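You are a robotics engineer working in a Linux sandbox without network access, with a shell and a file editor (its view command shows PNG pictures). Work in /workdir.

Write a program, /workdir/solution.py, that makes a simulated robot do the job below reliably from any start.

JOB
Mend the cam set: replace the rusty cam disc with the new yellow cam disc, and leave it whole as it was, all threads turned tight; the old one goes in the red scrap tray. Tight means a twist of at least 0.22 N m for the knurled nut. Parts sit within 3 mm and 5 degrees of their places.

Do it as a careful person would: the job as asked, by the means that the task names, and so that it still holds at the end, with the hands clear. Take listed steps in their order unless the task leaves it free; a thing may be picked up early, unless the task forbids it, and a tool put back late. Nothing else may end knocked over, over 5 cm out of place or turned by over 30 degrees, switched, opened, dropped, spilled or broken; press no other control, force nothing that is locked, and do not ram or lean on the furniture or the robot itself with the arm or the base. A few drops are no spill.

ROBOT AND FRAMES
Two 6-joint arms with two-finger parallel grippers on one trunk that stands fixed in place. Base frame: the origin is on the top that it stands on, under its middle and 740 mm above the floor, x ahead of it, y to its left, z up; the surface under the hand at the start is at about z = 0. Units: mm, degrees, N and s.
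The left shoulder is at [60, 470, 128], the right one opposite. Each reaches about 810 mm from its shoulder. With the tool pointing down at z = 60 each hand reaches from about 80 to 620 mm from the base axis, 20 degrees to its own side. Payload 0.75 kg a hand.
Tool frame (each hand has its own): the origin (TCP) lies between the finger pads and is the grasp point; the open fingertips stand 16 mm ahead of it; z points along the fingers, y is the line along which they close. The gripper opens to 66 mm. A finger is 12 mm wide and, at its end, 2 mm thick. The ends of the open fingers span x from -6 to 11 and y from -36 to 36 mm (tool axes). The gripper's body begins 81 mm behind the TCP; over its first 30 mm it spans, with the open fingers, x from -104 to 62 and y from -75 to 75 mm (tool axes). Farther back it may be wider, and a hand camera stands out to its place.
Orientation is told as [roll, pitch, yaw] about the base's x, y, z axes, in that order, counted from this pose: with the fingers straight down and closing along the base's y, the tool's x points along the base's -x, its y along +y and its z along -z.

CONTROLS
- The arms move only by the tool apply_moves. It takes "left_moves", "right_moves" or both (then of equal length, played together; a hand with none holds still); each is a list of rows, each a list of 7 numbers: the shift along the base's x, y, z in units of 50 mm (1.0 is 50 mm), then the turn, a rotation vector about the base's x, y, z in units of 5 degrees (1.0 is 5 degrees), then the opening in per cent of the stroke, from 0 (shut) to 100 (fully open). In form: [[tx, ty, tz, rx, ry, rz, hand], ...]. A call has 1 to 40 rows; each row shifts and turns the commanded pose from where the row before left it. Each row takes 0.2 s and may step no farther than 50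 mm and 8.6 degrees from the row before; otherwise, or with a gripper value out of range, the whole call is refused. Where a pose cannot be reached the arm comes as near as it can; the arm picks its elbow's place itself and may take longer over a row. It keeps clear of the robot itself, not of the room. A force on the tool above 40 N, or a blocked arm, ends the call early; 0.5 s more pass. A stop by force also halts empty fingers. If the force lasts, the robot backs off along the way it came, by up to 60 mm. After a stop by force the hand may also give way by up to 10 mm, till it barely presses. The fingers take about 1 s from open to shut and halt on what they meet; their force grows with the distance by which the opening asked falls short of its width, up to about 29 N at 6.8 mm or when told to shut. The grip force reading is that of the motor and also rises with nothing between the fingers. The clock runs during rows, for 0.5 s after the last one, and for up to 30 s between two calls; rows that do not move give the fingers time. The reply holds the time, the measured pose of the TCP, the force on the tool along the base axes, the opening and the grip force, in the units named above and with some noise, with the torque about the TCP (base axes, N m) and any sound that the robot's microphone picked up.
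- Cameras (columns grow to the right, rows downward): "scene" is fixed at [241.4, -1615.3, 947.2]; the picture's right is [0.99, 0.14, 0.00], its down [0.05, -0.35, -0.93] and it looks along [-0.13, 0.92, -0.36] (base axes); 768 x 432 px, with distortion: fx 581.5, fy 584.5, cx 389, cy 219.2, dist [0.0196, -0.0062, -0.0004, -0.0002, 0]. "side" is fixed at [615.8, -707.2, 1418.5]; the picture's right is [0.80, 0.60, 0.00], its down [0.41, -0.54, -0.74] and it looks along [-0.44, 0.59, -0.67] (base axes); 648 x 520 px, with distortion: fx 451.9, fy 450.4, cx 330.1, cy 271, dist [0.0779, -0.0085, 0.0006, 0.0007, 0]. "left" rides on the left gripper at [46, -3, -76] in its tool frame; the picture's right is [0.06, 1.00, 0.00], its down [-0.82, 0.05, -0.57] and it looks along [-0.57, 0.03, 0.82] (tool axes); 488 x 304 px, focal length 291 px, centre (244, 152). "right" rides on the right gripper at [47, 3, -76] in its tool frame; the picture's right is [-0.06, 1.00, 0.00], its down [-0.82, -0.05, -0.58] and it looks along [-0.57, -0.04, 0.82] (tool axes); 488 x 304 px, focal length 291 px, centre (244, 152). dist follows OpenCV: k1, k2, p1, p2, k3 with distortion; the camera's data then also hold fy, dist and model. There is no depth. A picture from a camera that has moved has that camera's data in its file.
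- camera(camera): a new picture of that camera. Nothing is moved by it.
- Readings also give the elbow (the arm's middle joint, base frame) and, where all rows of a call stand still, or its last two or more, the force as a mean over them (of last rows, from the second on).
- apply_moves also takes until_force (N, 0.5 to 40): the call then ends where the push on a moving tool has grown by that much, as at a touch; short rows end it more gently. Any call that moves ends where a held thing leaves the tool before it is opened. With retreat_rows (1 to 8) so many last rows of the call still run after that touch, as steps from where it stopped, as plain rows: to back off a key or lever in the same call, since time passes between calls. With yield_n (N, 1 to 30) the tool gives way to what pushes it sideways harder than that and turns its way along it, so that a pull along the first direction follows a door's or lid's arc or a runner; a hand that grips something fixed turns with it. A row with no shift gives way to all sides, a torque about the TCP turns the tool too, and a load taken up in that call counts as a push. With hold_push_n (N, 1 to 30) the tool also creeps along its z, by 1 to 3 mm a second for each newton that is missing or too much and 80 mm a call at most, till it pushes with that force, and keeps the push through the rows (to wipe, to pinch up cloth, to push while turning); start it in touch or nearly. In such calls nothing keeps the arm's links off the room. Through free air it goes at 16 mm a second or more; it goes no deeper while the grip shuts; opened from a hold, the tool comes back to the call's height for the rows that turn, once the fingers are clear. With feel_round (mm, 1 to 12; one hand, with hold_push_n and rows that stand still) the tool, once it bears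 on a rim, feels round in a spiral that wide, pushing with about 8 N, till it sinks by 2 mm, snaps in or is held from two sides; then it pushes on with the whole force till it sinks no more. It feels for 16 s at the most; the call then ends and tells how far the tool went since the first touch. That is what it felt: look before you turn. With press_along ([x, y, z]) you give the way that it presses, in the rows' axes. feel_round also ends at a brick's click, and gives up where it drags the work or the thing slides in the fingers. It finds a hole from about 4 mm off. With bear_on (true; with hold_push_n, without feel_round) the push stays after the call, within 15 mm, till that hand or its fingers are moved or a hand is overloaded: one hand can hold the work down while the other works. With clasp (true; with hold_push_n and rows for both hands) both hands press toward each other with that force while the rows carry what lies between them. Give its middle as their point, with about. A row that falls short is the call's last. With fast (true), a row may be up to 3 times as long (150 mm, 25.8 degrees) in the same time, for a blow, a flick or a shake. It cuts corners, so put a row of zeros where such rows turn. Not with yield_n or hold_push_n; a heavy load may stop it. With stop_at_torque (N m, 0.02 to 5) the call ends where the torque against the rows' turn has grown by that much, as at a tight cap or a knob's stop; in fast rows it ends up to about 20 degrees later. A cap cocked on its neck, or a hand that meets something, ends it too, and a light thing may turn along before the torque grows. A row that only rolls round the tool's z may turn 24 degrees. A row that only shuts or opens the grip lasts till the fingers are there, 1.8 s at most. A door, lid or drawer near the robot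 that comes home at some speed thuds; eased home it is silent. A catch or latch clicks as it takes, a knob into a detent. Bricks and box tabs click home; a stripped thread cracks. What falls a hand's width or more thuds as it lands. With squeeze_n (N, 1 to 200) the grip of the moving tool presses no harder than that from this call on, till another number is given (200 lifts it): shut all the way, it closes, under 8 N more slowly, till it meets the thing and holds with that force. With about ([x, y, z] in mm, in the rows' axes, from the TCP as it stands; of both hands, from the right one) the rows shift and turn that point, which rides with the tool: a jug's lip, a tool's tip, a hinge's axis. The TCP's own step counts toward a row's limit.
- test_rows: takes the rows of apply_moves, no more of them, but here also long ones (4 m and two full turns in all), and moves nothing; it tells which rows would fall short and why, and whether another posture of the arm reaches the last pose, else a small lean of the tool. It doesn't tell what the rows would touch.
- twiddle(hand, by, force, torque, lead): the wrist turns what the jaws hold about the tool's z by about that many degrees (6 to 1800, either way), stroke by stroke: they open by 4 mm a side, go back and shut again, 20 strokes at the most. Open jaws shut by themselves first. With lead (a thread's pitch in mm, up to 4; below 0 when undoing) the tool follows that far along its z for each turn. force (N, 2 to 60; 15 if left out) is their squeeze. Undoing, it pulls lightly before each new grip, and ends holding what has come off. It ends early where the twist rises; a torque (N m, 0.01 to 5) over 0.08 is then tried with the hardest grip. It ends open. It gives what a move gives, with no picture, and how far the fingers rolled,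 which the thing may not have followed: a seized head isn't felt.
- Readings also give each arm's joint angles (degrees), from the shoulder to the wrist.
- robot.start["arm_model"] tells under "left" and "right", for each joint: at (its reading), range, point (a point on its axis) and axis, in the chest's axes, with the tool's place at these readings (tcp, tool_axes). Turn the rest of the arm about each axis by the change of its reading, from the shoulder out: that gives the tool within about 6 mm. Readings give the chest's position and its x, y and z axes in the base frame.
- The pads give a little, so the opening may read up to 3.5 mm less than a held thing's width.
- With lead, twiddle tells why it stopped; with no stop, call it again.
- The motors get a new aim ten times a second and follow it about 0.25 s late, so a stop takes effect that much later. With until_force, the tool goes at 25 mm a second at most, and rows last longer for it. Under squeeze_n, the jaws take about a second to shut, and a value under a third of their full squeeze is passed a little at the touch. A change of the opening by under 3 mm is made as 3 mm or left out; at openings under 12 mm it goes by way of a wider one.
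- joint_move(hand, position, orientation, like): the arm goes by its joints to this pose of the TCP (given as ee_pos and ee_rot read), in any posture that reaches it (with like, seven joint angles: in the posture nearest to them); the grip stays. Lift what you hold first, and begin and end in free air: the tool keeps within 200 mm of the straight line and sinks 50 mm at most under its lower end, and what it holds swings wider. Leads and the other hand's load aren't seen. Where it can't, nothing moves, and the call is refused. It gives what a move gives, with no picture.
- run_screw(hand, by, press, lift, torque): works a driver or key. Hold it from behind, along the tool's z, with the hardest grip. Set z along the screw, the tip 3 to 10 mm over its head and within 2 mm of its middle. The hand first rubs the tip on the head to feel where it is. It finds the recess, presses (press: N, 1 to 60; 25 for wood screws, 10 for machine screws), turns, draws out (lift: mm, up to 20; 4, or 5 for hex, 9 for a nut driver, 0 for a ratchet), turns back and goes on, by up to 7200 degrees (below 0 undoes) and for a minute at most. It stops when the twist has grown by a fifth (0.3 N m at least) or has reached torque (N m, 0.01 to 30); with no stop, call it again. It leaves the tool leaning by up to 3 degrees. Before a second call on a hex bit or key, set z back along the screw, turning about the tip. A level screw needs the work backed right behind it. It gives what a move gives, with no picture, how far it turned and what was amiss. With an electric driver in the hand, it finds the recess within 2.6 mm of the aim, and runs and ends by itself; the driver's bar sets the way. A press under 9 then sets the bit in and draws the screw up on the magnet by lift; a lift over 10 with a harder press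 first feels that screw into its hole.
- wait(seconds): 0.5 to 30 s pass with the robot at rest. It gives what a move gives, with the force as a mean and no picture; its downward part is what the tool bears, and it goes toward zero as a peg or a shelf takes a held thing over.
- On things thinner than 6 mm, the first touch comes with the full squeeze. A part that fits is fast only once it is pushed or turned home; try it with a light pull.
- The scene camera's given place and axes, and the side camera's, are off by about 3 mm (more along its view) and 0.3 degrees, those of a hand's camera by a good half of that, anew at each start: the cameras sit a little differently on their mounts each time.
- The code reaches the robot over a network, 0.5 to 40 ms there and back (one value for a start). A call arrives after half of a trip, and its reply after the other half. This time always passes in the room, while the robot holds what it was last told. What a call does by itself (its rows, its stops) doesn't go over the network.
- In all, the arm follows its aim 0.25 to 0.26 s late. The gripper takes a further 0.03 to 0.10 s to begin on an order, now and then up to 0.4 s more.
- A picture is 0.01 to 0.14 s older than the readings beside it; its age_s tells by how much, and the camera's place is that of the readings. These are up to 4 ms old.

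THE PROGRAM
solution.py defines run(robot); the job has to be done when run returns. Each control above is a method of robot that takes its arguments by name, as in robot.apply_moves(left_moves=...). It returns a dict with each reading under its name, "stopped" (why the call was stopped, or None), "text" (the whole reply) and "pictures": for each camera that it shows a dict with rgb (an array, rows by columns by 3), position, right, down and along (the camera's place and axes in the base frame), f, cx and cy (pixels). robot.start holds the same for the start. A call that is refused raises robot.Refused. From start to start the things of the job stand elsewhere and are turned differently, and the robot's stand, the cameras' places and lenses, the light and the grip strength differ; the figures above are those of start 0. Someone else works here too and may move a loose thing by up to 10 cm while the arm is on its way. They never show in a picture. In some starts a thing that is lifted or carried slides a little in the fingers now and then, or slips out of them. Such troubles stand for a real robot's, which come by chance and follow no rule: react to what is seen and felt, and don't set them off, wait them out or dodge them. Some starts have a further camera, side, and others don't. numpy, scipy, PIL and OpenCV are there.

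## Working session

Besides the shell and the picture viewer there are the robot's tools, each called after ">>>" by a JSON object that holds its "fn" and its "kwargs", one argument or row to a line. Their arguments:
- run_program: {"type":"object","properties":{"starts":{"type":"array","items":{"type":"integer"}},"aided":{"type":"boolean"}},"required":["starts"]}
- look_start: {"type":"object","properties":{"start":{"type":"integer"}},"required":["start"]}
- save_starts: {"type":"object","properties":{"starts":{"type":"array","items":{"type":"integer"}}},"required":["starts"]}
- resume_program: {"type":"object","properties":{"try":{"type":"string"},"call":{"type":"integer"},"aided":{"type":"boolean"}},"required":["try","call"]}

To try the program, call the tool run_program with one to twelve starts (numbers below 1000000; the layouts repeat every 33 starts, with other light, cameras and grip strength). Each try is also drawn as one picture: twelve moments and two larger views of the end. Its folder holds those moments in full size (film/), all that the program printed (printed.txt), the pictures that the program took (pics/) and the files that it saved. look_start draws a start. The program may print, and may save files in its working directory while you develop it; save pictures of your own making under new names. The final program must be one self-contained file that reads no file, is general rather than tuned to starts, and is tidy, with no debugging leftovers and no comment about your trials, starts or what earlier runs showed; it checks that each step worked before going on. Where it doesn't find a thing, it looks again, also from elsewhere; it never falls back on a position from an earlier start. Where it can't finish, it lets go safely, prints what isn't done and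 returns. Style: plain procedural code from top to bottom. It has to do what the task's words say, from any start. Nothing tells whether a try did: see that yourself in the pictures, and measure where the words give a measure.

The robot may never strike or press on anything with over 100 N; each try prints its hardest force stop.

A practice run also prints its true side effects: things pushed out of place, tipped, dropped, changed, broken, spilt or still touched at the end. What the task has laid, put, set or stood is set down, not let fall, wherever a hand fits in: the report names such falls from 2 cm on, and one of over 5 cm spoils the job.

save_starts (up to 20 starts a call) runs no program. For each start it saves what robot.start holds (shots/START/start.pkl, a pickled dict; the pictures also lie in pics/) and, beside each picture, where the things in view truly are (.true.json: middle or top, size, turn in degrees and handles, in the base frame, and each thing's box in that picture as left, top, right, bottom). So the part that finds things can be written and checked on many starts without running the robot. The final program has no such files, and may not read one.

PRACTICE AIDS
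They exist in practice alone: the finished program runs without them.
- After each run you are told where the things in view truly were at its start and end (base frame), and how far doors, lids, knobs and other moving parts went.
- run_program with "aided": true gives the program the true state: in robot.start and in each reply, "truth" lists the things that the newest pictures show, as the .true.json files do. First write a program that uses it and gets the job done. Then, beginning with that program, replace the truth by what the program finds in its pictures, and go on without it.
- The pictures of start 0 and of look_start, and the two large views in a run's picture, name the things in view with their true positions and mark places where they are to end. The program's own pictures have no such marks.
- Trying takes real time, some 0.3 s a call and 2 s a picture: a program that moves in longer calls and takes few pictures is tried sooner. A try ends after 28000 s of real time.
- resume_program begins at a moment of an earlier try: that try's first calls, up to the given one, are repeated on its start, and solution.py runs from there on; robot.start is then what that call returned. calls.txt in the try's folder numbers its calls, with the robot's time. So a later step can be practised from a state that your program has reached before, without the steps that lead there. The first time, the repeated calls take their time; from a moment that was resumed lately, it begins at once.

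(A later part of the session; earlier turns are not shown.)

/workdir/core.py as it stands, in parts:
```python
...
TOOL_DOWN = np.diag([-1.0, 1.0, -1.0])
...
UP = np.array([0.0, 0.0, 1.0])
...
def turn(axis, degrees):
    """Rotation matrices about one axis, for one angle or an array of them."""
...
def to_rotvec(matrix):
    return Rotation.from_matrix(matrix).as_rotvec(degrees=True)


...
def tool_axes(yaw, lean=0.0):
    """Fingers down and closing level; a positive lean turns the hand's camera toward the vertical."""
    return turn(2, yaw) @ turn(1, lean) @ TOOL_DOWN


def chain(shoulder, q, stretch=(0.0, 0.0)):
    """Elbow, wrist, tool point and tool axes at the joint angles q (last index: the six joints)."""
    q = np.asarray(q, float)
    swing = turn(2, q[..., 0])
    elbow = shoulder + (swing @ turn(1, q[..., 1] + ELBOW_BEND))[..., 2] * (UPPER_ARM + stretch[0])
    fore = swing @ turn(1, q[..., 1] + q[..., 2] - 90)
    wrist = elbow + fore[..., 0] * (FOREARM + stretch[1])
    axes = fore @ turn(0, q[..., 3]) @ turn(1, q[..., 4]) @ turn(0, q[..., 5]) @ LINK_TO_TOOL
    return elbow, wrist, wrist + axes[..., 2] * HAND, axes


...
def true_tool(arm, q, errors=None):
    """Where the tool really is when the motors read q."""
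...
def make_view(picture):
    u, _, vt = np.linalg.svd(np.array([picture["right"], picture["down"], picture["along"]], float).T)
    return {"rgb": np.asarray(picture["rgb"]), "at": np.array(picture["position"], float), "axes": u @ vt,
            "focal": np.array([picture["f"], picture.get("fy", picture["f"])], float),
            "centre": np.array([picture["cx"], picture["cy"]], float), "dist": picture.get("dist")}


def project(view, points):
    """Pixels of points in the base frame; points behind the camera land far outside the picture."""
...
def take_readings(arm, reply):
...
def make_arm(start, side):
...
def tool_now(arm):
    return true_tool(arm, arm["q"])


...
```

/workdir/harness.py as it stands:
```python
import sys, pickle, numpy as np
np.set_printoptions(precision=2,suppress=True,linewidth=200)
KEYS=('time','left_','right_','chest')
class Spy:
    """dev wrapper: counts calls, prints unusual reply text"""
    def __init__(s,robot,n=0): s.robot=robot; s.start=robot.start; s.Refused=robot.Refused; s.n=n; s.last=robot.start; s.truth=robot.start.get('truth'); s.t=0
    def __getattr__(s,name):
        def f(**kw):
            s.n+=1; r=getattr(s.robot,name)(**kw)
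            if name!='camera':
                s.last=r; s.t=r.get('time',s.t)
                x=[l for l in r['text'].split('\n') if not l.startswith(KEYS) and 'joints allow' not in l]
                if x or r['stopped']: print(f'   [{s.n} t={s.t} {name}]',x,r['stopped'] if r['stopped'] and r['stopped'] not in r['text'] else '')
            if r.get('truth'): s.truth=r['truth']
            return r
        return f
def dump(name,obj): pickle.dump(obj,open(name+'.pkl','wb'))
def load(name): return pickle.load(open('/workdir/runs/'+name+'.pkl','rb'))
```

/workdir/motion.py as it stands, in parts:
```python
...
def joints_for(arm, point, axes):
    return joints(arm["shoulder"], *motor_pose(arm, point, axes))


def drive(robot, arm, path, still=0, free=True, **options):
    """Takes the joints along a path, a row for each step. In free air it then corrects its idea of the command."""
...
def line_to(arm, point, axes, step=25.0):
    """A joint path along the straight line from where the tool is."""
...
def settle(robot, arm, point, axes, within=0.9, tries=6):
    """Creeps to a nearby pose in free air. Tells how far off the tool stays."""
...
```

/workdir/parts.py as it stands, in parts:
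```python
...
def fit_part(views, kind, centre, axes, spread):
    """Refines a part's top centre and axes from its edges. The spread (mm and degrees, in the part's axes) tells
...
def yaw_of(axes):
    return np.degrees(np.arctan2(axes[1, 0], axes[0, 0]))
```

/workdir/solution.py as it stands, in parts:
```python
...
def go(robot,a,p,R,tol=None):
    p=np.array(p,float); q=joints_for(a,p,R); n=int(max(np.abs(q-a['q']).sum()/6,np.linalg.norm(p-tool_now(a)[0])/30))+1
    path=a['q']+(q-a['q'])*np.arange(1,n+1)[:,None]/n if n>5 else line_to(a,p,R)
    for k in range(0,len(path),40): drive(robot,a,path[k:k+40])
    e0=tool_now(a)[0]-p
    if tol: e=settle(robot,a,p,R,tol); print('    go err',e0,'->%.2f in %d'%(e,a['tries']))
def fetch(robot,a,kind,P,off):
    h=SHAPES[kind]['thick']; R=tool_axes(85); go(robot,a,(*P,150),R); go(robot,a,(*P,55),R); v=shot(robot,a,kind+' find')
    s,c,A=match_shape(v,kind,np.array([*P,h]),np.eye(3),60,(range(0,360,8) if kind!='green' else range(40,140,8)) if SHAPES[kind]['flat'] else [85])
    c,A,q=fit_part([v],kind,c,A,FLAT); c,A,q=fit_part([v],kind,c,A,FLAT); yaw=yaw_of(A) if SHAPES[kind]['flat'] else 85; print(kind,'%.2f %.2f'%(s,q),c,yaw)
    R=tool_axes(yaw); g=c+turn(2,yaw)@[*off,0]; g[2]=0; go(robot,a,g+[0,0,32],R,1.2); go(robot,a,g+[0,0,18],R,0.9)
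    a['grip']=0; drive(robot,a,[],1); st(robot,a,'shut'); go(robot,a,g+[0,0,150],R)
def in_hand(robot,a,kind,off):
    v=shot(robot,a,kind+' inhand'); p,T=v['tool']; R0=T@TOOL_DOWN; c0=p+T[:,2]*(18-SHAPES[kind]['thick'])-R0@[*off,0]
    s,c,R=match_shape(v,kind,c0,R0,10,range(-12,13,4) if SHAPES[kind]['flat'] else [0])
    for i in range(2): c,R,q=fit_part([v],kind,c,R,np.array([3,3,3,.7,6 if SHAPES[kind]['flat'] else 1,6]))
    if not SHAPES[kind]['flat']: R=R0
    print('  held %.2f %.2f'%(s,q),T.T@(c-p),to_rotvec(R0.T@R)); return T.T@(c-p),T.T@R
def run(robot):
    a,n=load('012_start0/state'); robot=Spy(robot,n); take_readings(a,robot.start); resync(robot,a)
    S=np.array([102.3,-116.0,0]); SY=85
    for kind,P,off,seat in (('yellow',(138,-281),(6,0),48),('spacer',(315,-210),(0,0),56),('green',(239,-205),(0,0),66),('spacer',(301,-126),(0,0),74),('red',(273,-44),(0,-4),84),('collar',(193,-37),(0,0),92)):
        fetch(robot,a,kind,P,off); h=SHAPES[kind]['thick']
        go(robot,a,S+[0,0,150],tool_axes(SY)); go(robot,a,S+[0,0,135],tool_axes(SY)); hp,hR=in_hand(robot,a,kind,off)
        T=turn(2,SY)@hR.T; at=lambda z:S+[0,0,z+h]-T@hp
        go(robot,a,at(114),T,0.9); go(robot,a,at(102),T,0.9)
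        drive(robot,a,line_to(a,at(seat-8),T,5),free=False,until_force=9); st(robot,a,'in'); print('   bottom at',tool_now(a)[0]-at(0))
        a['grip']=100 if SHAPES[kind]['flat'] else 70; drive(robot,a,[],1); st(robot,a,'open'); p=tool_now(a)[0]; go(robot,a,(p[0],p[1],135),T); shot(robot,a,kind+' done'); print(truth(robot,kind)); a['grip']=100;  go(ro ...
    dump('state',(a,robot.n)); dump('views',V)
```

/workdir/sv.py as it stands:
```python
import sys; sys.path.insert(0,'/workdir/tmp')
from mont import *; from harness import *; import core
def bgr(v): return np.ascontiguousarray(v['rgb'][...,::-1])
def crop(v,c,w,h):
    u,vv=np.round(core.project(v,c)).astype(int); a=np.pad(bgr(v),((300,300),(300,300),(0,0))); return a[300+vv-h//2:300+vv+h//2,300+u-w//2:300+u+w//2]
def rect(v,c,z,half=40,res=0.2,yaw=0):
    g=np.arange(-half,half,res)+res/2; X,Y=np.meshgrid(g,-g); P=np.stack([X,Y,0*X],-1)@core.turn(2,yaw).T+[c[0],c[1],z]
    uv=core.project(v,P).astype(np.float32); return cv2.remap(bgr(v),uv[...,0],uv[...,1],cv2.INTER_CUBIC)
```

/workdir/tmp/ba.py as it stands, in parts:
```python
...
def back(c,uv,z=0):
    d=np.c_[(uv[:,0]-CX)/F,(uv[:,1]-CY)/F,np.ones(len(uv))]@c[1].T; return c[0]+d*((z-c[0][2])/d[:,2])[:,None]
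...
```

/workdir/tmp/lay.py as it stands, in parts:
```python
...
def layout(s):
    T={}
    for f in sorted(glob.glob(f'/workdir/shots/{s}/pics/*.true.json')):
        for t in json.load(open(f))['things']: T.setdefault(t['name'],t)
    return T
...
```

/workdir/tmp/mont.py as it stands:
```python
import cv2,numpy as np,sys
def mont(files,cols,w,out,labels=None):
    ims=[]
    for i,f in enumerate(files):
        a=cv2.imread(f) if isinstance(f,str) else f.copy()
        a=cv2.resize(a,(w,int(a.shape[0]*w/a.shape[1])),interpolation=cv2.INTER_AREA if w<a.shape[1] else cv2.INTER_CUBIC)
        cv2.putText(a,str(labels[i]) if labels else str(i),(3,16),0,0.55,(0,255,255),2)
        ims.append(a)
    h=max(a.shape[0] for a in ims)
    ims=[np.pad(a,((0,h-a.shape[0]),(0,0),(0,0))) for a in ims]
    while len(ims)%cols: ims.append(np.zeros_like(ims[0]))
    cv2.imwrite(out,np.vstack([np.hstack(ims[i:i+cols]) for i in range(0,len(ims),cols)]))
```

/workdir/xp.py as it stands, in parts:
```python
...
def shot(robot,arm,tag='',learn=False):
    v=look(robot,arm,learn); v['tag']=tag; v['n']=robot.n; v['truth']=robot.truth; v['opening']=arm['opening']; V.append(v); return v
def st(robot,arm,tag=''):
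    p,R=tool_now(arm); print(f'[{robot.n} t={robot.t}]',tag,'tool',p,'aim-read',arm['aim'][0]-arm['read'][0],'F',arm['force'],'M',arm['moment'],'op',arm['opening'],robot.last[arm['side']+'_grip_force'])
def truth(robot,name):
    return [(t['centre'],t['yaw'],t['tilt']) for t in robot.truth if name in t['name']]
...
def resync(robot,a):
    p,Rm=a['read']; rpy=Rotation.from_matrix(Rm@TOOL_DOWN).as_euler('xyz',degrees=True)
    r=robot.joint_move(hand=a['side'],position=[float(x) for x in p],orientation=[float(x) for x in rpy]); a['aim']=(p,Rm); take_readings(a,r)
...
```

>>> {"fn": "resume_program", "kwargs": {
  "try": "012_start0",
  "call": 510,
  "aided": true
}}

```text
start 0: the program ran to its end; ended at 773 s after 146 calls; force stops 0; side effects: none; picture: runs/014_start0/film.png
truly, at the start (base frame, mm): blue cam disc middle [89.0, -119.0, 34.0], turned 85.0 degrees; yellow cam disc middle [171.0, -232.0, 4.0], turned -44.0 degrees; green cam disc middle [95.0, -114.0, 70.0], turned 85.0 degrees; red cam disc middle [99.0, -112.0, 88.0], turned 85.0 degrees; thrust collar middle [95.0, -114.0, 96.0], turned 85.0 degrees; knurled nut middle [95.0, -114.0, 107.0], turned 85.0 degrees; rusty cam disc middle [95.0, -108.0, 52.0], turned 85.0 degrees; scrap top [110.0, 155.0, 4.0], turned 85.0 degrees
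truly, at the end (base frame, mm): blue cam disc middle [89.0, -119.0, 34.0], turned 85.0 degrees; yellow cam disc middle [96.0, -108.0, 52.0], turned 85.0 degrees; green cam disc middle [95.0, -114.0, 70.0], turned 85.0 degrees; red cam disc middle [99.0, -112.0, 88.0], turned 85.0 degrees; thrust collar middle [95.0, -115.0, 96.0], turned 91.0 degrees; knurled nut middle [224.0, -118.0, 7.0], turned -159.0 degrees; rusty cam disc middle [229.0, -292.0, 4.0], turned 84.0 degrees; scrap top [110.0, 155.0, 4.0], turned 85.0 degrees; red scrap tray middle [110.0, 155.0, 15.0], turned 85.0 degrees; leaflet middle [-234.0, -114.0, 133.0], turned 93.0 degrees
43 8.33] [0. 0. 0.]
    go err [-1.13 -0.31 -0.83] ->0.74 in 3
    go err [ 0.15  0.29 -0.63] ->0.71 in 0
   [600 t=713.9 apply_moves] ["stopped in row 8 (right hand): the force on the tool changed by as much as was asked; the commanded pose now lies on the row's line, as far along as the tool got"] 
[600 t=713.9] in tool [ 102.54 -115.5    91.56] aim-read [ 0.29  0.65 -0.07] F [-0.2 -0.4 -1.9] M [ 0.15 -0.02 -0.02] op 30.8 29.0
   bottom at [-0.21  0.33 73.23]
[601 t=714.8] open tool [ 102.26 -117.3    91.8 ] aim-read [ 0.59  2.45 -0.37] F [-0.4 -2.6 -0.1] M [ 0.03 -0.05  0.05] op 46.0 0.1
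[([95.0, -115.0, 79.0], 86.0, 0)]
red 0.89 0.99 [273.29 -44.04   8.02] 88.49854096414636
    go err [-0.24 -0.74 -2.04] ->0.84 in 4
    go err [1.12 1.32 4.35] ->0.73 in 4
[618 t=731.9] shut tool [278.12 -43.25  20.69] aim-read [0.36 4.47 4.16] F [-2.1 -4.1  0.1] M [-0.01  0.    0.05] op 53.5 29.0
  held 0.88 0.97 [ 0.46  4.46 10.97] [0.51 0.59 0.72]
    go err [-1.99 -0.42 -0.11] ->0.61 in 2
    go err [-0.68  0.74 -1.01] ->0.52 in 1
   [628 t=744.8 apply_moves] ["stopped in row 6 (right hand): the force on the tool changed by as much as was asked; the commanded pose now lies on the row's line, as far along as the tool got"] 
[628 t=744.8] in tool [ 106.16 -115.99  103.53] aim-read [0.62 0.83 0.06] F [-0.3 -1.3 -1.9] M [ 0.08 -0.02 -0.04] op 53.5 29.2
   bottom at [-0.52  0.1  84.52]
[629 t=745.8] open tool [ 106.76 -117.89  103.51] aim-read [0.02 2.73 0.06] F [-1.3 -2.2 -0.4] M [0.05 0.03 0.04] op 66.0 0.1
[([99.0, -112.0, 88.0], 85.0, 0), ([110.0, 155.0, 15.0], 85.0, 0)]
collar 0.83 0.48 [193.04 -37.68   8.  ] 85
    go err [ 0.32 -0.95 -0.62] ->1.17 in 0
    go err [ 0.29 -3.16 -2.44] ->1.05 in 3
[641 t=757.6] shut tool [192.92 -38.    17.08] aim-read [0.7  6.01 9.35] F [ 0.9 -1.5  0.6] M [ 0.12 -0.04  0.02] op 36.7 28.9
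  held 0.66 0.78 [-0.41  0.57 10.24] [0. 0. 0.]
    go err [-0.93 -0.46 -0.58] ->0.24 in 2
    go err [0.35 1.54 0.27] ->0.78 in 2
   [652 t=769.5 apply_moves] ["stopped in row 4 (right hand): the force on the tool changed by as much as was asked; the commanded pose now lies on the row's line, as far along as the tool got"] 
[652 t=769.5] in tool [ 102.47 -116.03  109.22] aim-read [ 0.54  0.54 -0.  ] F [ 0.7 -0.4 -1.9] M [ 0.17 -0.02 -0.05] op 36.7 29.2
   bottom at [-0.37  0.43 90.99]
[653 t=770.4] open tool [ 102.39 -117.84  109.37] aim-read [ 0.64  2.34 -0.2 ] F [-1.  -1.5 -0.7] M [ 0.03 -0.03 -0.04] op 46.6 0.1
[([95.0, -115.0, 96.0], 91.0, 0)]
```

```bash
cd /workdir; sed 's/the force on the tool changed.*//' runs/014_start0/printed.txt | cut -c1-170
```

```text
yellow 0.82 0.84 [ 138.57 -281.62    8.03] -46.57624247312499
    go err [ 0.72 -0.69 -0.88] ->1.30 in 1
    go err [ 0.12 -0.47  1.99] ->1.03 in 2
[520 t=618.4] shut tool [ 143.8  -285.26   18.72] aim-read [2.53 5.87 5.47] F [ 0.4 -0.1  0. ] M [-0.01  0.07  0.01] op 48.4 28.9
  held 0.90 0.96 [ 4.24  0.76 10.62] [-0.55 -0.81 -1.61]
    go err [-0.13  0.75 -4.6 ] ->0.65 in 2
    go err [-0.15  1.63  3.6 ] ->0.83 in 3
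   [532 t=637.3 apply_moves] ["stopped in row 13 (right hand): 
[532 t=637.3] in tool [ 103.58 -111.28   66.55] aim-read [-0.18  0.49  0.08] F [0.6 2.8 3.2] M [-0.04  0.    0.02] op 48.4 29.3
   bottom at [ 0.16  0.39 48.  ]
[533 t=638.4] open tool [ 104.17 -112.57   66.65] aim-read [-0.78  1.79 -0.02] F [ 0.7  0.5 -0.1] M [0.08 0.01 0.01] op 65.6 0.1
[([96.0, -108.0, 52.0], 85.0, 0)]
spacer 0.80 0.85 [ 315.66 -211.48   10.  ] 85
    go err [ 0.19 -0.61 -0.81] ->1.03 in 0
    go err [-0.7  -1.64 -0.82] ->0.98 in 1
[543 t=649.0] shut tool [ 315.38 -211.74   18.27] aim-read [3.68 5.66 5.59] F [-2.2 -1.7  0.3] M [-0.05 -0.04  0.  ] op 30.8 28.7
  held 0.53 0.92 [-0.95  0.4   8.88] [0. 0. 0.]
    go err [-1.64  0.06 -2.22] ->0.93 in 3
    go err [ 0.3  -1.07  0.59] ->0.89 in 1
   [554 t=663.0 apply_moves] ["stopped in row 11 (right hand): 
[554 t=663.0] in tool [ 102.36 -116.95   74.16] aim-read [0.22 0.87 0.13] F [-0.3  0.   2.2] M [0.15 0.03 0.  ] op 30.8 29.5
   bottom at [-0.26  0.03 55.28]
[555 t=664.0] open tool [ 101.87 -117.16   74.14] aim-read [0.72 1.07 0.13] F [-0.2  0.   0.8] M [ 0.08 -0.06 -0.03] op 46.0 0.0
[([95.0, -115.0, 61.0], 85.0, 0)]
green 0.80 0.81 [ 239.23 -205.2     7.99] 85.09215656882417
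    go err [-2.06 -1.86  0.42] ->0.43 in 2
    go err [1.52 0.82 0.47] ->0.76 in 2
[568 t=676.6] shut tool [ 239.55 -204.4    17.89] aim-read [2.21 4.25 7.78] F [ 2.5  2.1 -0.5] M [-0.01  0.02  0.03] op 43.1 28.9
  held 0.87 0.89 [0.06 0.38 9.33] [-0.1   1.08 -0.21]
    go err [-2.51  1.43 -0.81] ->0.89 in 1
    go err [-0.42 -1.09  0.21] ->0.44 in 2
   [578 t=688.9 apply_moves] ["stopped in row 9 (right hand): 
[578 t=688.9] in tool [ 102.8  -115.67   83.74] aim-read [ 0.    0.4  -0.02] F [-0.2 -1.   2.2] M [ 0.14 -0.02  0.06] op 43.1 28.6
   bottom at [ 0.11  0.49 66.42]
[579 t=690.0] open tool [ 103.51 -117.27   83.61] aim-read [-0.7   2.    0.08] F [ 0.1 -1.9  0.1] M [0.06 0.04 0.03] op 66.0 0.1
[([95.0, -114.0, 70.0], 85.0, 0)]
spacer 0.81 0.95 [ 301.98 -127.01   10.  ] 85
    go err [-0.26  0.19  0.34] ->0.71 in 0
    go err [ 0.8  -1.53 -1.39] ->0.64 in 2
[590 t=701.6] shut tool [ 302.28 -126.64   17.41] aim-read [ 2.03  6.53 10.93] F [0.8 1.  0.5] M [ 0.11  0.03 -0.11] op 30.8 28.9
  held 0.76 0.85 [0.21 0.43 8.33] [0. 0. 0.]
    go err [-1.13 -0.31 -0.83] ->0.74 in 3
    go err [ 0.15  0.29 -0.63] ->0.71 in 0
   [600 t=713.9 apply_moves] ["stopped in row 8 (right hand): 
[600 t=713.9] in tool [ 102.54 -115.5    91.56] aim-read [ 0.29  0.65 -0.07] F [-0.2 -0.4 -1.9] M [ 0.15 -0.02 -0.02] op 30.8 29.0
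   bottom at [-0.21  0.33 73.23]
[601 t=714.8] open tool [ 102.26 -117.3    91.8 ] aim-read [ 0.59  2.45 -0.37] F [-0.4 -2.6 -0.1] M [ 0.03 -0.05  0.05] op 46.0 0.1
[([95.0, -115.0, 79.0], 86.0, 0)]
red 0.89 0.99 [273.29 -44.04   8.02] 88.49854096414636
    go err [-0.24 -0.74 -2.04] ->0.84 in 4
    go err [1.12 1.32 4.35] ->0.73 in 4
[618 t=731.9] shut tool [278.12 -43.25  20.69] aim-read [0.36 4.47 4.16] F [-2.1 -4.1  0.1] M [-0.01  0.    0.05] op 53.5 29.0
  held 0.88 0.97 [ 0.46  4.46 10.97] [0.51 0.59 0.72]
    go err [-1.99 -0.42 -0.11] ->0.61 in 2
    go err [-0.68  0.74 -1.01] ->0.52 in 1
   [628 t=744.8 apply_moves] ["stopped in row 6 (right hand): 
[628 t=744.8] in tool [ 106.16 -115.99  103.53] aim-read [0.62 0.83 0.06] F [-0.3 -1.3 -1.9] M [ 0.08 -0.02 -0.04] op 53.5 29.2
   bottom at [-0.52  0.1  84.52]
[629 t=745.8] open tool [ 106.76 -117.89  103.51] aim-read [0.02 2.73 0.06] F [-1.3 -2.2 -0.4] M [0.05 0.03 0.04] op 66.0 0.1
[([99.0, -112.0, 88.0], 85.0, 0), ([110.0, 155.0, 15.0], 85.0, 0)]
collar 0.83 0.48 [193.04 -37.68   8.  ] 85
    go err [ 0.32 -0.95 -0.62] ->1.17 in 0
    go err [ 0.29 -3.16 -2.44] ->1.05 in 3
[641 t=757.6] shut tool [192.92 -38.    17.08] aim-read [0.7  6.01 9.35] F [ 0.9 -1.5  0.6] M [ 0.12 -0.04  0.02] op 36.7 28.9
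  held 0.66 0.78 [-0.41  0.57 10.24] [0. 0. 0.]
    go err [-0.93 -0.46 -0.58] ->0.24 in 2
    go err [0.35 1.54 0.27] ->0.78 in 2
   [652 t=769.5 apply_moves] ["stopped in row 4 (right hand): 
[652 t=769.5] in tool [ 102.47 -116.03  109.22] aim-read [ 0.54  0.54 -0.  ] F [ 0.7 -0.4 -1.9] M [ 0.17 -0.02 -0.05] op 36.7 29.2
   bottom at [-0.37  0.43 90.99]
[653 t=770.4] open tool [ 102.39 -117.84  109.37] aim-read [ 0.64  2.34 -0.2 ] F [-1.  -1.5 -0.7] M [ 0.03 -0.03 -0.04] op 46.6 0.1
[([95.0, -115.0, 96.0], 91.0, 0)]
```

```bash
cd /workdir
cp solution.py tmp/exp14.py && python3 - <<'EOF'
s=open('/workdir/solution.py').read()
s=s[:s.index('def run(robot):')]+'''
def spin(robot,a,deg,dz,step=8,**kw):
    n=int(abs(deg)/step)+1; p,R=a['hold']
    t=np.arange(1,n+1)/n
    path=joints_for(a,p+np.outer(t*dz,UP),turn(2,t*deg)@R); a['hold']=(p+dz*UP,turn(2,deg)@R)
    return drive(robot,a,path,free=False,**kw)
def run(robot):
    a,n=load('014_start0/state'); robot=Spy(robot,n); take_readings(a,robot.start); resync(robot,a)
    S=np.array([102.3,-116.0,0]); SY=85
    fetch(robot,a,'nut',(231,-120),(0,0)); h=14
    go(robot,a,S+[0,0,150],tool_axes(100)); go(robot,a,S+[0,0,138],tool_axes(100)); hp,hR=in_hand(robot,a,'nut',(0,0))
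    T=tool_axes(100); at=lambda z,T:S+[0,0,z+h]-T@hp
    go(robot,a,at(114,T),T,0.7)
    drive(robot,a,line_to(a,at(100,T),T,3),free=False,until_force=5); st(robot,a,'on'); z=(tool_now(a)[0]-at(0,T)); print('   bottom at',z,truth(robot,'nut')); z=z[2]
    a['hold']=(at(z-1.5,T),T); shot(robot,a,'on')
    for i in range(14):
        spin(robot,a,-160,-0.67,stop_at_torque=0.2); st(robot,a,'stroke'); stop=robot.last['stopped']
        if stop: break
        a['grip']=70; drive(robot,a,[],1); 
        p=a['hold'][0]; go(robot,a,(*S[:2],p[2]+1),T); settle(robot,a,np.array([*S[:2],p[2]+1]),T,0.9); a['hold']=(np.array([*S[:2],p[2]]),T)
        v=shot(robot,a,'nut'); c,A,q=fit_part([v],'nut',S+[0,0,z+14-0.67*(i+1)],np.eye(3),np.array([1,1,4,2,2,1])); print('   seen',c,to_rotvec(A),q,truth(robot,'nut'))
        a['grip']=0; drive(robot,a,[],1)
    a['hold']=tool_now(a); print('yaw',yaw_of(tool_now(a)[1]@TOOL_DOWN))
    for i in range(16):
        spin(robot,a,-2,0); print(i,'yaw %.1f'%yaw_of(tool_now(a)[1]@TOOL_DOWN),'cmd %.1f'%yaw_of(a['hold'][1]@TOOL_DOWN),a['moment'],a['force'],a['opening'])
    shot(robot,a,'end'); print(truth(robot,'nut'))
    a['grip']=70; drive(robot,a,[],1); p,R=tool_now(a); go(robot,a,p+[0,0,40],R)
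    dump('state',(a,robot.n)); dump('views',V)
'''
open('/workdir/solution.py','w').write(s)
EOF
```

```text
(no output)
```

>>> {"fn": "resume_program", "kwargs": {
  "try": "014_start0",
  "call": 656,
  "aided": true
}}

```text
start 0: the program ran to its end; ended at 979 s after 125 calls; force stops 0; side effects: none; picture: runs/015_start0/film.png
truly, at the start (base frame, mm): blue cam disc middle [89.0, -119.0, 34.0], turned 85.0 degrees; yellow cam disc middle [171.0, -232.0, 4.0], turned -44.0 degrees; green cam disc middle [95.0, -114.0, 70.0], turned 85.0 degrees; red cam disc middle [99.0, -112.0, 88.0], turned 85.0 degrees; thrust collar middle [95.0, -114.0, 96.0], turned 85.0 degrees; knurled nut middle [95.0, -114.0, 107.0], turned 85.0 degrees; rusty cam disc middle [95.0, -108.0, 52.0], turned 85.0 degrees; scrap top [110.0, 155.0, 4.0], turned 85.0 degrees
truly, at the end (base frame, mm): blue cam disc middle [89.0, -119.0, 34.0], turned 85.0 degrees; cam spacer middle [95.0, -114.0, 43.0], turned 84.0 degrees; yellow cam disc middle [96.0, -108.0, 52.0], turned 85.0 degrees; cam spacer middle [95.0, -115.0, 61.0], turned 84.0 degrees; green cam disc middle [95.0, -114.0, 70.0], turned 85.0 degrees; cam spacer middle [95.0, -115.0, 79.0], turned 86.0 degrees; red cam disc middle [99.0, -112.0, 88.0], turned 84.0 degrees; thrust collar middle [95.0, -115.0, 96.0], turned 90.0 degrees; knurled nut middle [95.0, -114.0, 107.0], turned 92.0 degrees; rusty cam disc middle [229.0, -292.0, 4.0], turned 84.0 degrees; scrap top [110.0, 155.0, 4.0], turned 85.0 degrees; red scrap tray middle [110.0, 155.0, 15.0], turned 85.0 degrees; leaflet middle [-234.0, -114.0, 133.0], turned 93.0 degrees
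 4.41] F [-0.2  2.4  2. ] M [ 0.01 -0.26  0.14] op 32.6 28.5
   seen [ 101.96 -115.72  117.1 ] [ 0.59 -0.26 -0.  ] 0.6851851851851852 [([95.0, -114.0, 110.0], 177.0, 0)]
[733 t=905.3] stroke tool [ 102.78 -116.63  118.4 ] aim-read [-0.17  3.25  4.84] F [ 1.8 -2.1 -0.2] M [ 0.08 -0.1   0.12] op 32.6 28.6
   seen [ 102.08 -115.97  117.04] [-0.96  0.24 -0.01] 0.6296296296296297 [([95.0, -114.0, 109.0], 17.0, 0)]
[742 t=920.7] stroke tool [ 102.68 -116.41  119.67] aim-read [-0.06  3.07  2.87] F [ 1.3 -2.4  0.8] M [-0.06  0.03  0.13] op 33.0 29.0
   seen [ 101.85 -115.92  116.07] [-0.58  0.01 -0.  ] 0.6296296296296297 [([95.0, -114.0, 109.0], -143.0, 0)]
[749 t=935.1] stroke tool [ 102.19 -115.25  117.81] aim-read [0.44 1.89 4.1 ] F [-1.3 -0.1 -2.7] M [ 0.12 -0.13  0.06] op 32.8 29.2
   seen [ 102.24 -115.89  115.46] [-0.1  -0.94  0.  ] 0.5833333333333334 [([95.0, -114.0, 108.0], 57.0, 0)]
[755 t=949.6] stroke tool [ 102.18 -115.05  116.92] aim-read [0.44 1.71 4.32] F [-1.5 -0.5 -2.3] M [ 0.01 -0.12  0.08] op 33.0 29.2
   seen [ 101.62 -115.6   114.06] [ 0.47 -0.42  0.  ] 0.6944444444444444 [([95.0, -114.0, 107.0], -103.0, 0)]
   [762 t=965.6 apply_moves] ['stopped in row 21 (right hand): the torque grew by the amount asked; the commanded pose is now the measured one'] 
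[762 t=965.6] stroke tool [ 102.66 -116.23  115.78] aim-read [0. 0. 0.] F [-0.6 -0.3 -0.4] M [-0.02  0.03 -0.45] op 32.6 28.9
yaw -53.42231728472741
0 yaw -53.3 cmd -55.4 [ 0.09 -0.03  0.35] [ 0.2 -1.4 -5.2] 32.6
1 yaw -55.1 cmd -57.4 [-0.15  0.1   0.49] [-0.2 -1.5 -4.6] 32.6
2 yaw -57.0 cmd -59.4 [-0.16  0.09  0.51] [ 0.  -1.8 -5.5] 32.6
3 yaw -58.8 cmd -61.4 [-0.19  0.09  0.49] [-0.3 -1.1 -4.5] 32.6
4 yaw -61.1 cmd -63.4 [-0.18  0.11  0.52] [-0.2 -4.3 -5.9] 32.8
5 yaw -63.1 cmd -65.4 [-0.11  0.09  0.54] [ 0.1 -1.1 -5.6] 32.8
6 yaw -65.4 cmd -67.4 [-0.15  0.34  0.49] [-0.4 -4.7 -7.5] 32.8
7 yaw -66.9 cmd -69.4 [-0.17  0.14  0.52] [ 0.1  5.7 -3.1] 32.8
8 yaw -69.0 cmd -71.4 [-0.07  0.26  0.5 ] [ 0.5  1.9 -7.8] 32.8
9 yaw -71.0 cmd -73.4 [-0.13  0.25  0.56] [ 0.5  2.1 -6.8] 32.8
10 yaw -72.9 cmd -75.4 [-0.09  0.19  0.61] [ 0.2 -0.1 -7.2] 32.8
11 yaw -74.9 cmd -77.4 [-0.11  0.23  0.62] [-0.7  1.1 -6.8] 32.8
12 yaw -77.1 cmd -79.4 [-0.14  0.12  0.62] [ 0.1 -1.1 -5.9] 32.8
13 yaw -79.0 cmd -81.4 [-0.11  0.19  0.61] [ 0.1  2.  -7.1] 32.8
14 yaw -80.9 cmd -83.4 [-0.14  0.18  0.67] [-1.  -0.1 -8.5] 32.8
15 yaw -83.1 cmd -85.4 [-0.07  0.22  0.57] [ 0.9  0.2 -5.5] 33.0
[([95.0, -114.0, 107.0], 92.0, 0)]
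```

```bash
cd /workdir; sed 's/the force on the tool changed.*//' runs/015_start0/printed.txt | cut -c1-190 | head -40
```

```text
nut 0.84 0.63 [ 231.3  -120.34   14.02] 85
    go err [-0.34 -0.49 -1.09] ->0.36 in 2
    go err [-0.03 -0.43  2.91] ->1.28 in 4
[669 t=784.5] shut tool [ 230.27 -120.3    16.87] aim-read [ 3.6   6.33 10.4 ] F [1.4 3.1 0.5] M [-0.06 -0.03 -0.06] op 32.8 28.7
  held 0.60 0.63 [-0.58  0.46  2.88] [0. 0. 0.]
    go err [-0.16 -0.74 -0.69] ->0.56 in 2
   [677 t=793.1 apply_moves] ["stopped in row 4 (right hand): 
[677 t=793.1] on tool [ 102.6  -115.89  124.58] aim-read [ 0.33  0.38 -0.04] F [-1.  -0.3 -2.4] M [ 0.14 -0.08 -0.03] op 32.8 29.3
   bottom at [ -0.26   0.61 107.7 ] [([95.0, -114.0, 115.0], -144.0, 0)]
[679 t=799.0] stroke tool [ 102.39 -115.48  124.14] aim-read [0.77 1.55 3.74] F [ 1.  -0.3 -7.2] M [-0.1  0.2  0.1] op 32.8 28.4
   seen [ 102.12 -115.82  121.31] [-0.44 -0.29 -0.  ] 0.6296296296296297 [([95.0, -114.0, 114.0], 57.0, 0)]
[688 t=816.3] stroke tool [ 103.19 -116.79  123.38] aim-read [-0.58  3.35  3.88] F [ 0.8  0.9 -0.4] M [0.05 0.   0.12] op 33.2 29.1
   seen [ 102.23 -115.51  120.34] [ 0.3  -0.18  0.  ] 0.6574074074074074 [([95.0, -114.0, 113.0], -103.0, 0)]
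[696 t=831.0] stroke tool [ 101.79 -114.62  121.18] aim-read [0.82 1.17 5.4 ] F [-0.5  4.4 -6.1] M [-0.01 -0.2   0.14] op 33.0 29.2
   seen [ 102.25 -115.69  119.81] [ 0.05 -0.76 -0.  ] 0.6666666666666666 [([95.0, -114.0, 113.0], 97.0, 0)]
[705 t=846.7] stroke tool [ 102.49 -116.11  121.99] aim-read [0.13 2.68 3.93] F [ 0.7  0.2 -4. ] M [-0.09  0.1   0.13] op 33.0 28.7
   seen [ 102.1  -115.64  119.19] [-0.19  0.22  0.  ] 0.6481481481481481 [([95.0, -114.0, 112.0], -63.0, 0)]
[713 t=862.3] stroke tool [ 102.99 -117.03  120.34] aim-read [-0.37  3.6   4.96] F [0.1 0.  4. ] M [0.   0.04 0.12] op 32.8 28.8
   seen [ 102.3  -115.84  118.88] [-0.4 -0.2  0. ] 0.6018518518518519 [([95.0, -114.0, 111.0], 136.0, 0)]
[720 t=876.5] stroke tool [ 102.89 -116.62  120.27] aim-read [-0.27  3.22  4.29] F [ 0.1 -0.9 -0.3] M [ 0.01 -0.15  0.13] op 32.8 29.3
   seen [ 102.19 -116.1   118.08] [-0.03 -0.99  0.  ] 0.6111111111111112 [([95.0, -114.0, 111.0], -24.0, 0)]
[727 t=892.0] stroke tool [ 102.58 -116.34  119.54] aim-read [0.03 2.94 4.41] F [-0.2  2.4  2. ] M [ 0.01 -0.26  0.14] op 32.6 28.5
   seen [ 101.96 -115.72  117.1 ] [ 0.59 -0.26 -0.  ] 0.6851851851851852 [([95.0, -114.0, 110.0], 177.0, 0)]
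[733 t=905.3] stroke tool [ 102.78 -116.63  118.4 ] aim-read [-0.17  3.25  4.84] F [ 1.8 -2.1 -0.2] M [ 0.08 -0.1   0.12] op 32.6 28.6
   seen [ 102.08 -115.97  117.04] [-0.96  0.24 -0.01] 0.6296296296296297 [([95.0, -114.0, 109.0], 17.0, 0)]
[742 t=920.7] stroke tool [ 102.68 -116.41  119.67] aim-read [-0.06  3.07  2.87] F [ 1.3 -2.4  0.8] M [-0.06  0.03  0.13] op 33.0 29.0
   seen [ 101.85 -115.92  116.07] [-0.58  0.01 -0.  ] 0.6296296296296297 [([95.0, -114.0, 109.0], -143.0, 0)]
[749 t=935.1] stroke tool [ 102.19 -115.25  117.81] aim-read [0.44 1.89 4.1 ] F [-1.3 -0.1 -2.7] M [ 0.12 -0.13  0.06] op 32.8 29.2
   seen [ 102.24 -115.89  115.46] [-0.1  -0.94  0.  ] 0.5833333333333334 [([95.0, -114.0, 108.0], 57.0, 0)]
[755 t=949.6] stroke tool [ 102.18 -115.05  116.92] aim-read [0.44 1.71 4.32] F [-1.5 -0.5 -2.3] M [ 0.01 -0.12  0.08] op 33.0 29.2
   seen [ 101.62 -115.6   114.06] [ 0.47 -0.42  0.  ] 0.6944444444444444 [([95.0, -114.0, 107.0], -103.0, 0)]
   [762 t=965.6 apply_moves] ['stopped in row 21 (right hand): the torque grew by the amount asked; the commanded pose is now the measured one'] 
[762 t=965.6] stroke tool [ 102.66 -116.23  115.78] aim-read [0. 0. 0.] F [-0.6 -0.3 -0.4] M [-0.02  0.03 -0.45] op 32.6 28.9
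yaw -53.42231728472741
0 yaw -53.3 cmd -55.4 [ 0.09 -0.03  0.35] [ 0.2 -1.4 -5.2] 32.6
1 yaw -55.1 cmd -57.4 [-0.15  0.1   0.49] [-0.2 -1.5 -4.6] 32.6
2 yaw -57.0 cmd -59.4 [-0.16  0.09  0.51] [ 0.  -1.8 -5.5] 32.6
3 yaw -58.8 cmd -61.4 [-0.19  0.09  0.49] [-0.3 -1.1 -4.5] 32.6
4 yaw -61.1 cmd -63.4 [-0.18  0.11  0.52] [-0.2 -4.3 -5.9] 32.8
5 yaw -63.1 cmd -65.4 [-0.11  0.09  0.54] [ 0.1 -1.1 -5.6] 32.8
```

```bash
cd /workdir && cp solution.py tmp/exp15.py
cat > tmp/v.py <<'EOF'
import sys,os,pickle; sys.path.insert(0,'/workdir')
from sv import *; from lay import layout; from core import *
def zoom(v,c,half,lines,k=None,circles=()):
    u=project(v,c); r=half*v['focal'][0]/np.linalg.norm(c-v['at']); k=280/r
    M=np.array([[k,0,280-k*u[0]],[0,k,280-k*u[1]]]); im=cv2.warpAffine(bgr(v),M,(560,560),flags=cv2.INTER_CUBIC); im=(255*(im/255)**0.7).astype(np.uint8)
    f=lambda p:tuple(np.round((project(v,np.array(p,float))-u)*k+280).astype(int))
    for a,b in lines: cv2.line(im,f(a),f(b),(255,0,255),1)
    for p,rr in circles: cv2.circle(im,f(p),int(rr*k*v['focal'][0]/((p-v['at'])@v['axes'][:,2])),(0,255,255),1)
    return im
if __name__=='__main__':
  ims=[]
  for s,c in ((12,'side'),(12,'scene'),(26,'side'),(20,'scene'),(25,'side'),(28,'scene')):
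    st=pickle.load(open(f'shots/{s}/start.pkl','rb')); v=make_view(st['pictures'][c]); L=layout(s)['leaflet']; C=np.array([*L['centre'][:2],0]); R=turn(2,L['yaw']); print(L)
    P=lambda x,y,z:C+R@[x,y,z]; tri=[(-96.5,0),(38,265),(96.5,0)]
    lines=[(P(x,*tri[i]),P(x,*tri[(i+1)%3])) for x in(-210,210) for i in range(3)]+[(P(-210,*t),P(210,*t)) for t in tri]
    ims.append(zoom(v,C+[0,0,130],300,lines))
  mont(ims,3,560,'tmp/m.png',['']*6)
EOF
cp tmp/v.py tmp/zoom.py; python3 tmp/v.py
```

```text
{'name': 'leaflet', 'centre': [223.0, -229.0, 133.0], 'size': [420.0, 193.0, 265.0], 'yaw': 136.0, 'tilt': 0, 'foot_top_z': [0.0, 265.0]}
{'name': 'leaflet', 'centre': [223.0, -229.0, 133.0], 'size': [420.0, 193.0, 265.0], 'yaw': 136.0, 'tilt': 0, 'foot_top_z': [0.0, 265.0]}
{'name': 'leaflet', 'centre': [217.0, -281.0, 133.0], 'size': [420.0, 193.0, 265.0], 'yaw': 145.0, 'tilt': 0, 'foot_top_z': [0.0, 265.0]}
{'name': 'leaflet', 'centre': [175.0, 229.0, 133.0], 'size': [420.0, 193.0, 265.0], 'yaw': 46.0, 'tilt': 0, 'foot_top_z': [0.0, 265.0], 'box': [277, 0, 488, 69]}
{'name': 'leaflet', 'centre': [179.0, 228.0, 133.0], 'size': [420.0, 193.0, 265.0], 'yaw': 40.0, 'tilt': 0, 'foot_top_z': [0.0, 265.0], 'box': [219, 0, 488, 72]}
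{'name': 'leaflet', 'centre': [245.0, -337.0, 133.0], 'size': [420.0, 193.0, 265.0], 'yaw': 151.0, 'tilt': 0, 'foot_top_z': [0.0, 265.0]}
```

View /workdir/tmp/m.png

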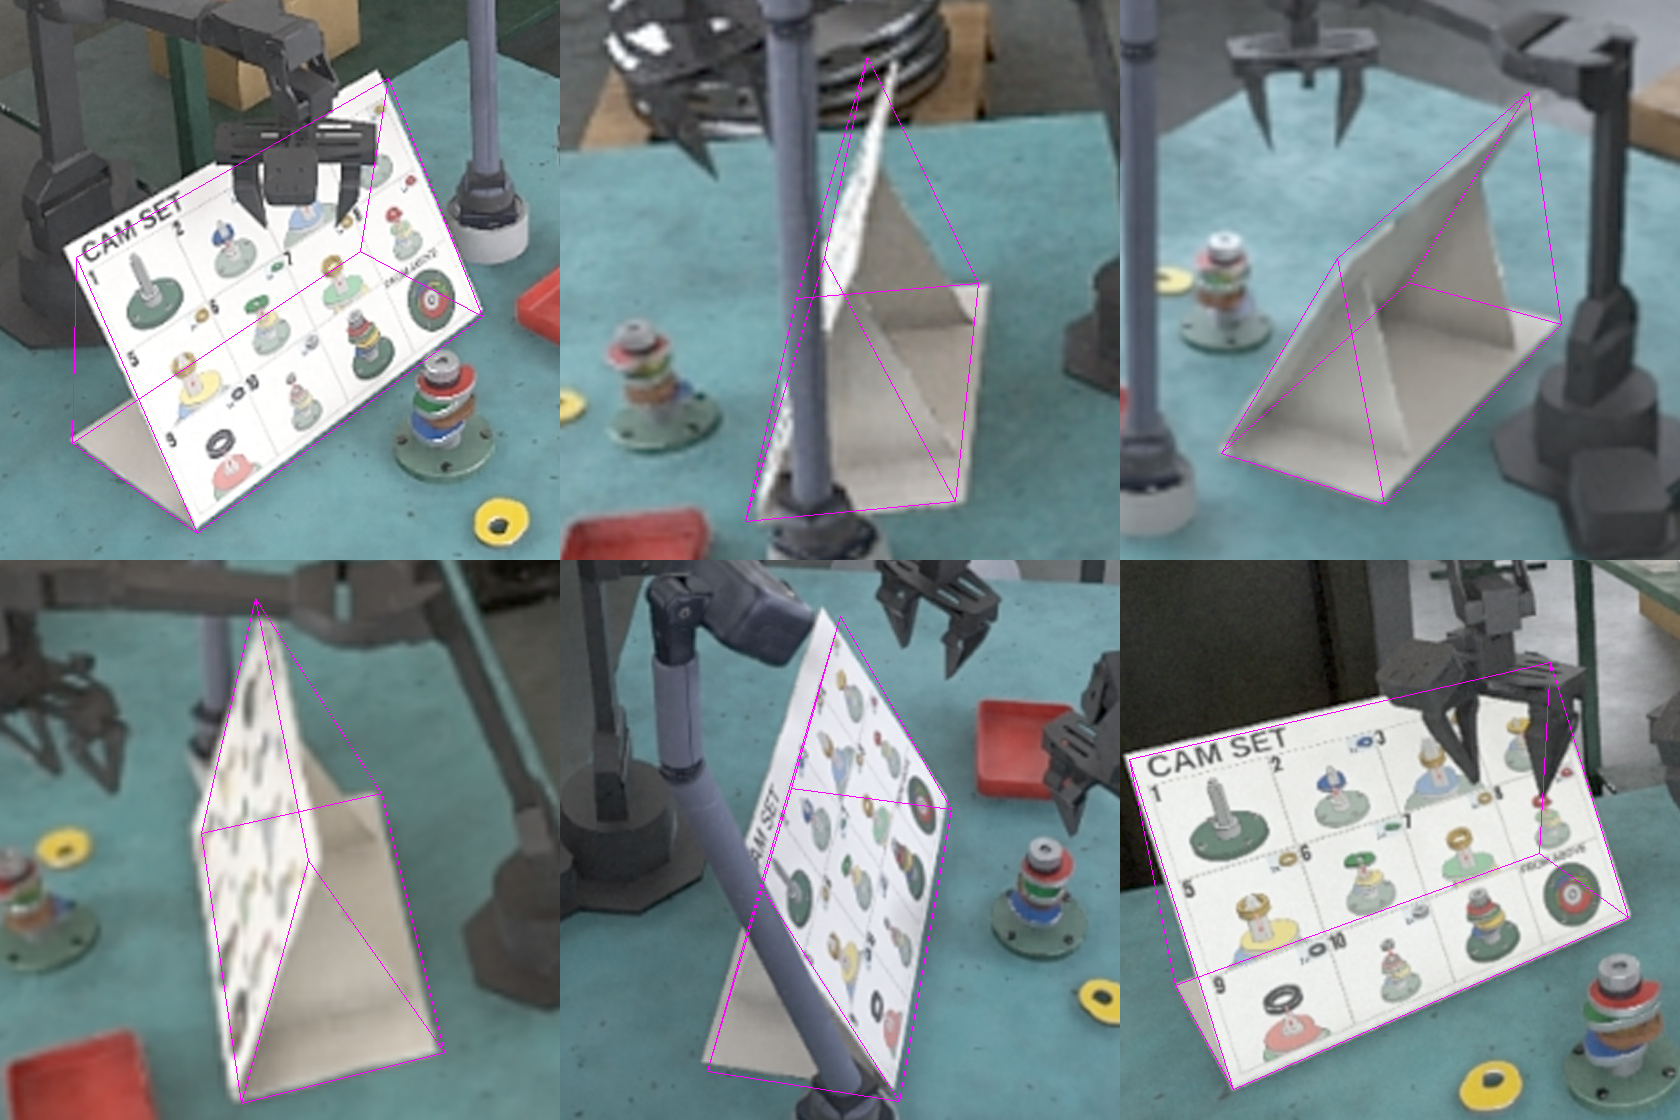

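```bash
cd /workdir && cat > room.py <<'EOF'
from core import *

# ---------------------------------------------------------------- keeping clear of things
# Balls (x, y, z, radius) that cover the hand in its own axes; the first four are the fingers.
HAND_BALLS = np.array([(2, s * 36, 6, 10) for s in (-1, 1)] + [(0, s * 42, -18, 16) for s in (-1, 1)]
                      + [(0, s * 46, -50, 22) for s in (-1, 1)] + [(0, y, -98, 30) for y in (-50, -18, 18, 50)]
                      + [(-50, 0, -118, 28), (-84, 0, -106, 30), (46, 0, -88, 20), (0, 0, -135, 40), (0, 0, -168, 36), (0, 0, -200, 36)], float)
# The trunk as rods (end, end, radius).
TRUNK = [((0, 0, 0), (0, 0, 40), 48), ((0, 0, 60), (0, 0, 95), 36), ((0, 0, 100), (-100, 0, 560), 19), ((-100, 0, 560), (-100, 0, 680), 22),
         ((-100, 0, 690), (-20, 0, 670), 50)]
# The leaflet is a wedge: half its length, and its cross-section (y, z) from the front edge over the top to the back.
LEAFLET_HALF, LEAFLET_SECTION = 210.0, np.array([(-97.0, 0.0), (53.0, 265.0), (97.0, 0.0)])


def arm_balls(arm, q):
    """Centres and radii of balls that cover the arm at the joint angles q, the hand's first."""
    elbow, wrist = chain(arm["shoulder"], q + arm["errors"][:6])[:2]
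    point, axes = true_tool(arm, q)
    crook = arm["shoulder"] + (turn(2, q[..., 0]) @ turn(1, q[..., 1]))[..., 2] * 300
    links = [wrist + t * (elbow - wrist) for t in np.arange(1, 11) / 10] + [crook + t * (arm["shoulder"] - crook) for t in np.arange(7) / 8]
    hand = point[..., None, :] + HAND_BALLS[:, :3] @ np.swapaxes(axes, -1, -2)
    return np.concatenate([hand, np.stack(links, axis=-2)], axis=-2), np.r_[HAND_BALLS[:, 3], [30] * 9, 38, [32] * 7]
EOF
cat > tmp/v.py <<'EOF'
import sys,os,pickle; sys.path.insert(0,'/workdir')
from sv import *; from zoom import zoom; from room import *
ims=[]
for s,c,side in ((20,'side','right'),(28,'scene','left'),(26,'side','right'),(12,'side',None),(25,'side',None),(0,'scene',None)):
    st=pickle.load(open(f'shots/{s}/start.pkl','rb')); v=make_view(st['pictures'][c])
    if side:
        a=make_arm(st,side); B,r=arm_balls(a,a['q']); ims.append(zoom(v,B[15]*0.75+B[25]*0.25-[0,0,50],230,[],circles=zip(B,r)))
    else:
        C=[(np.array(p)+(np.array(q)-p)*t,r) for p,q,r in TRUNK for t in (0,.33,.66,1)]; ims.append(zoom(v,np.array([-40,0,350.]),400,[],circles=C))
mont(ims,3,560,'tmp/m.png',['']*6)
EOF
python3 tmp/v.py
```

```text
(no output)
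```

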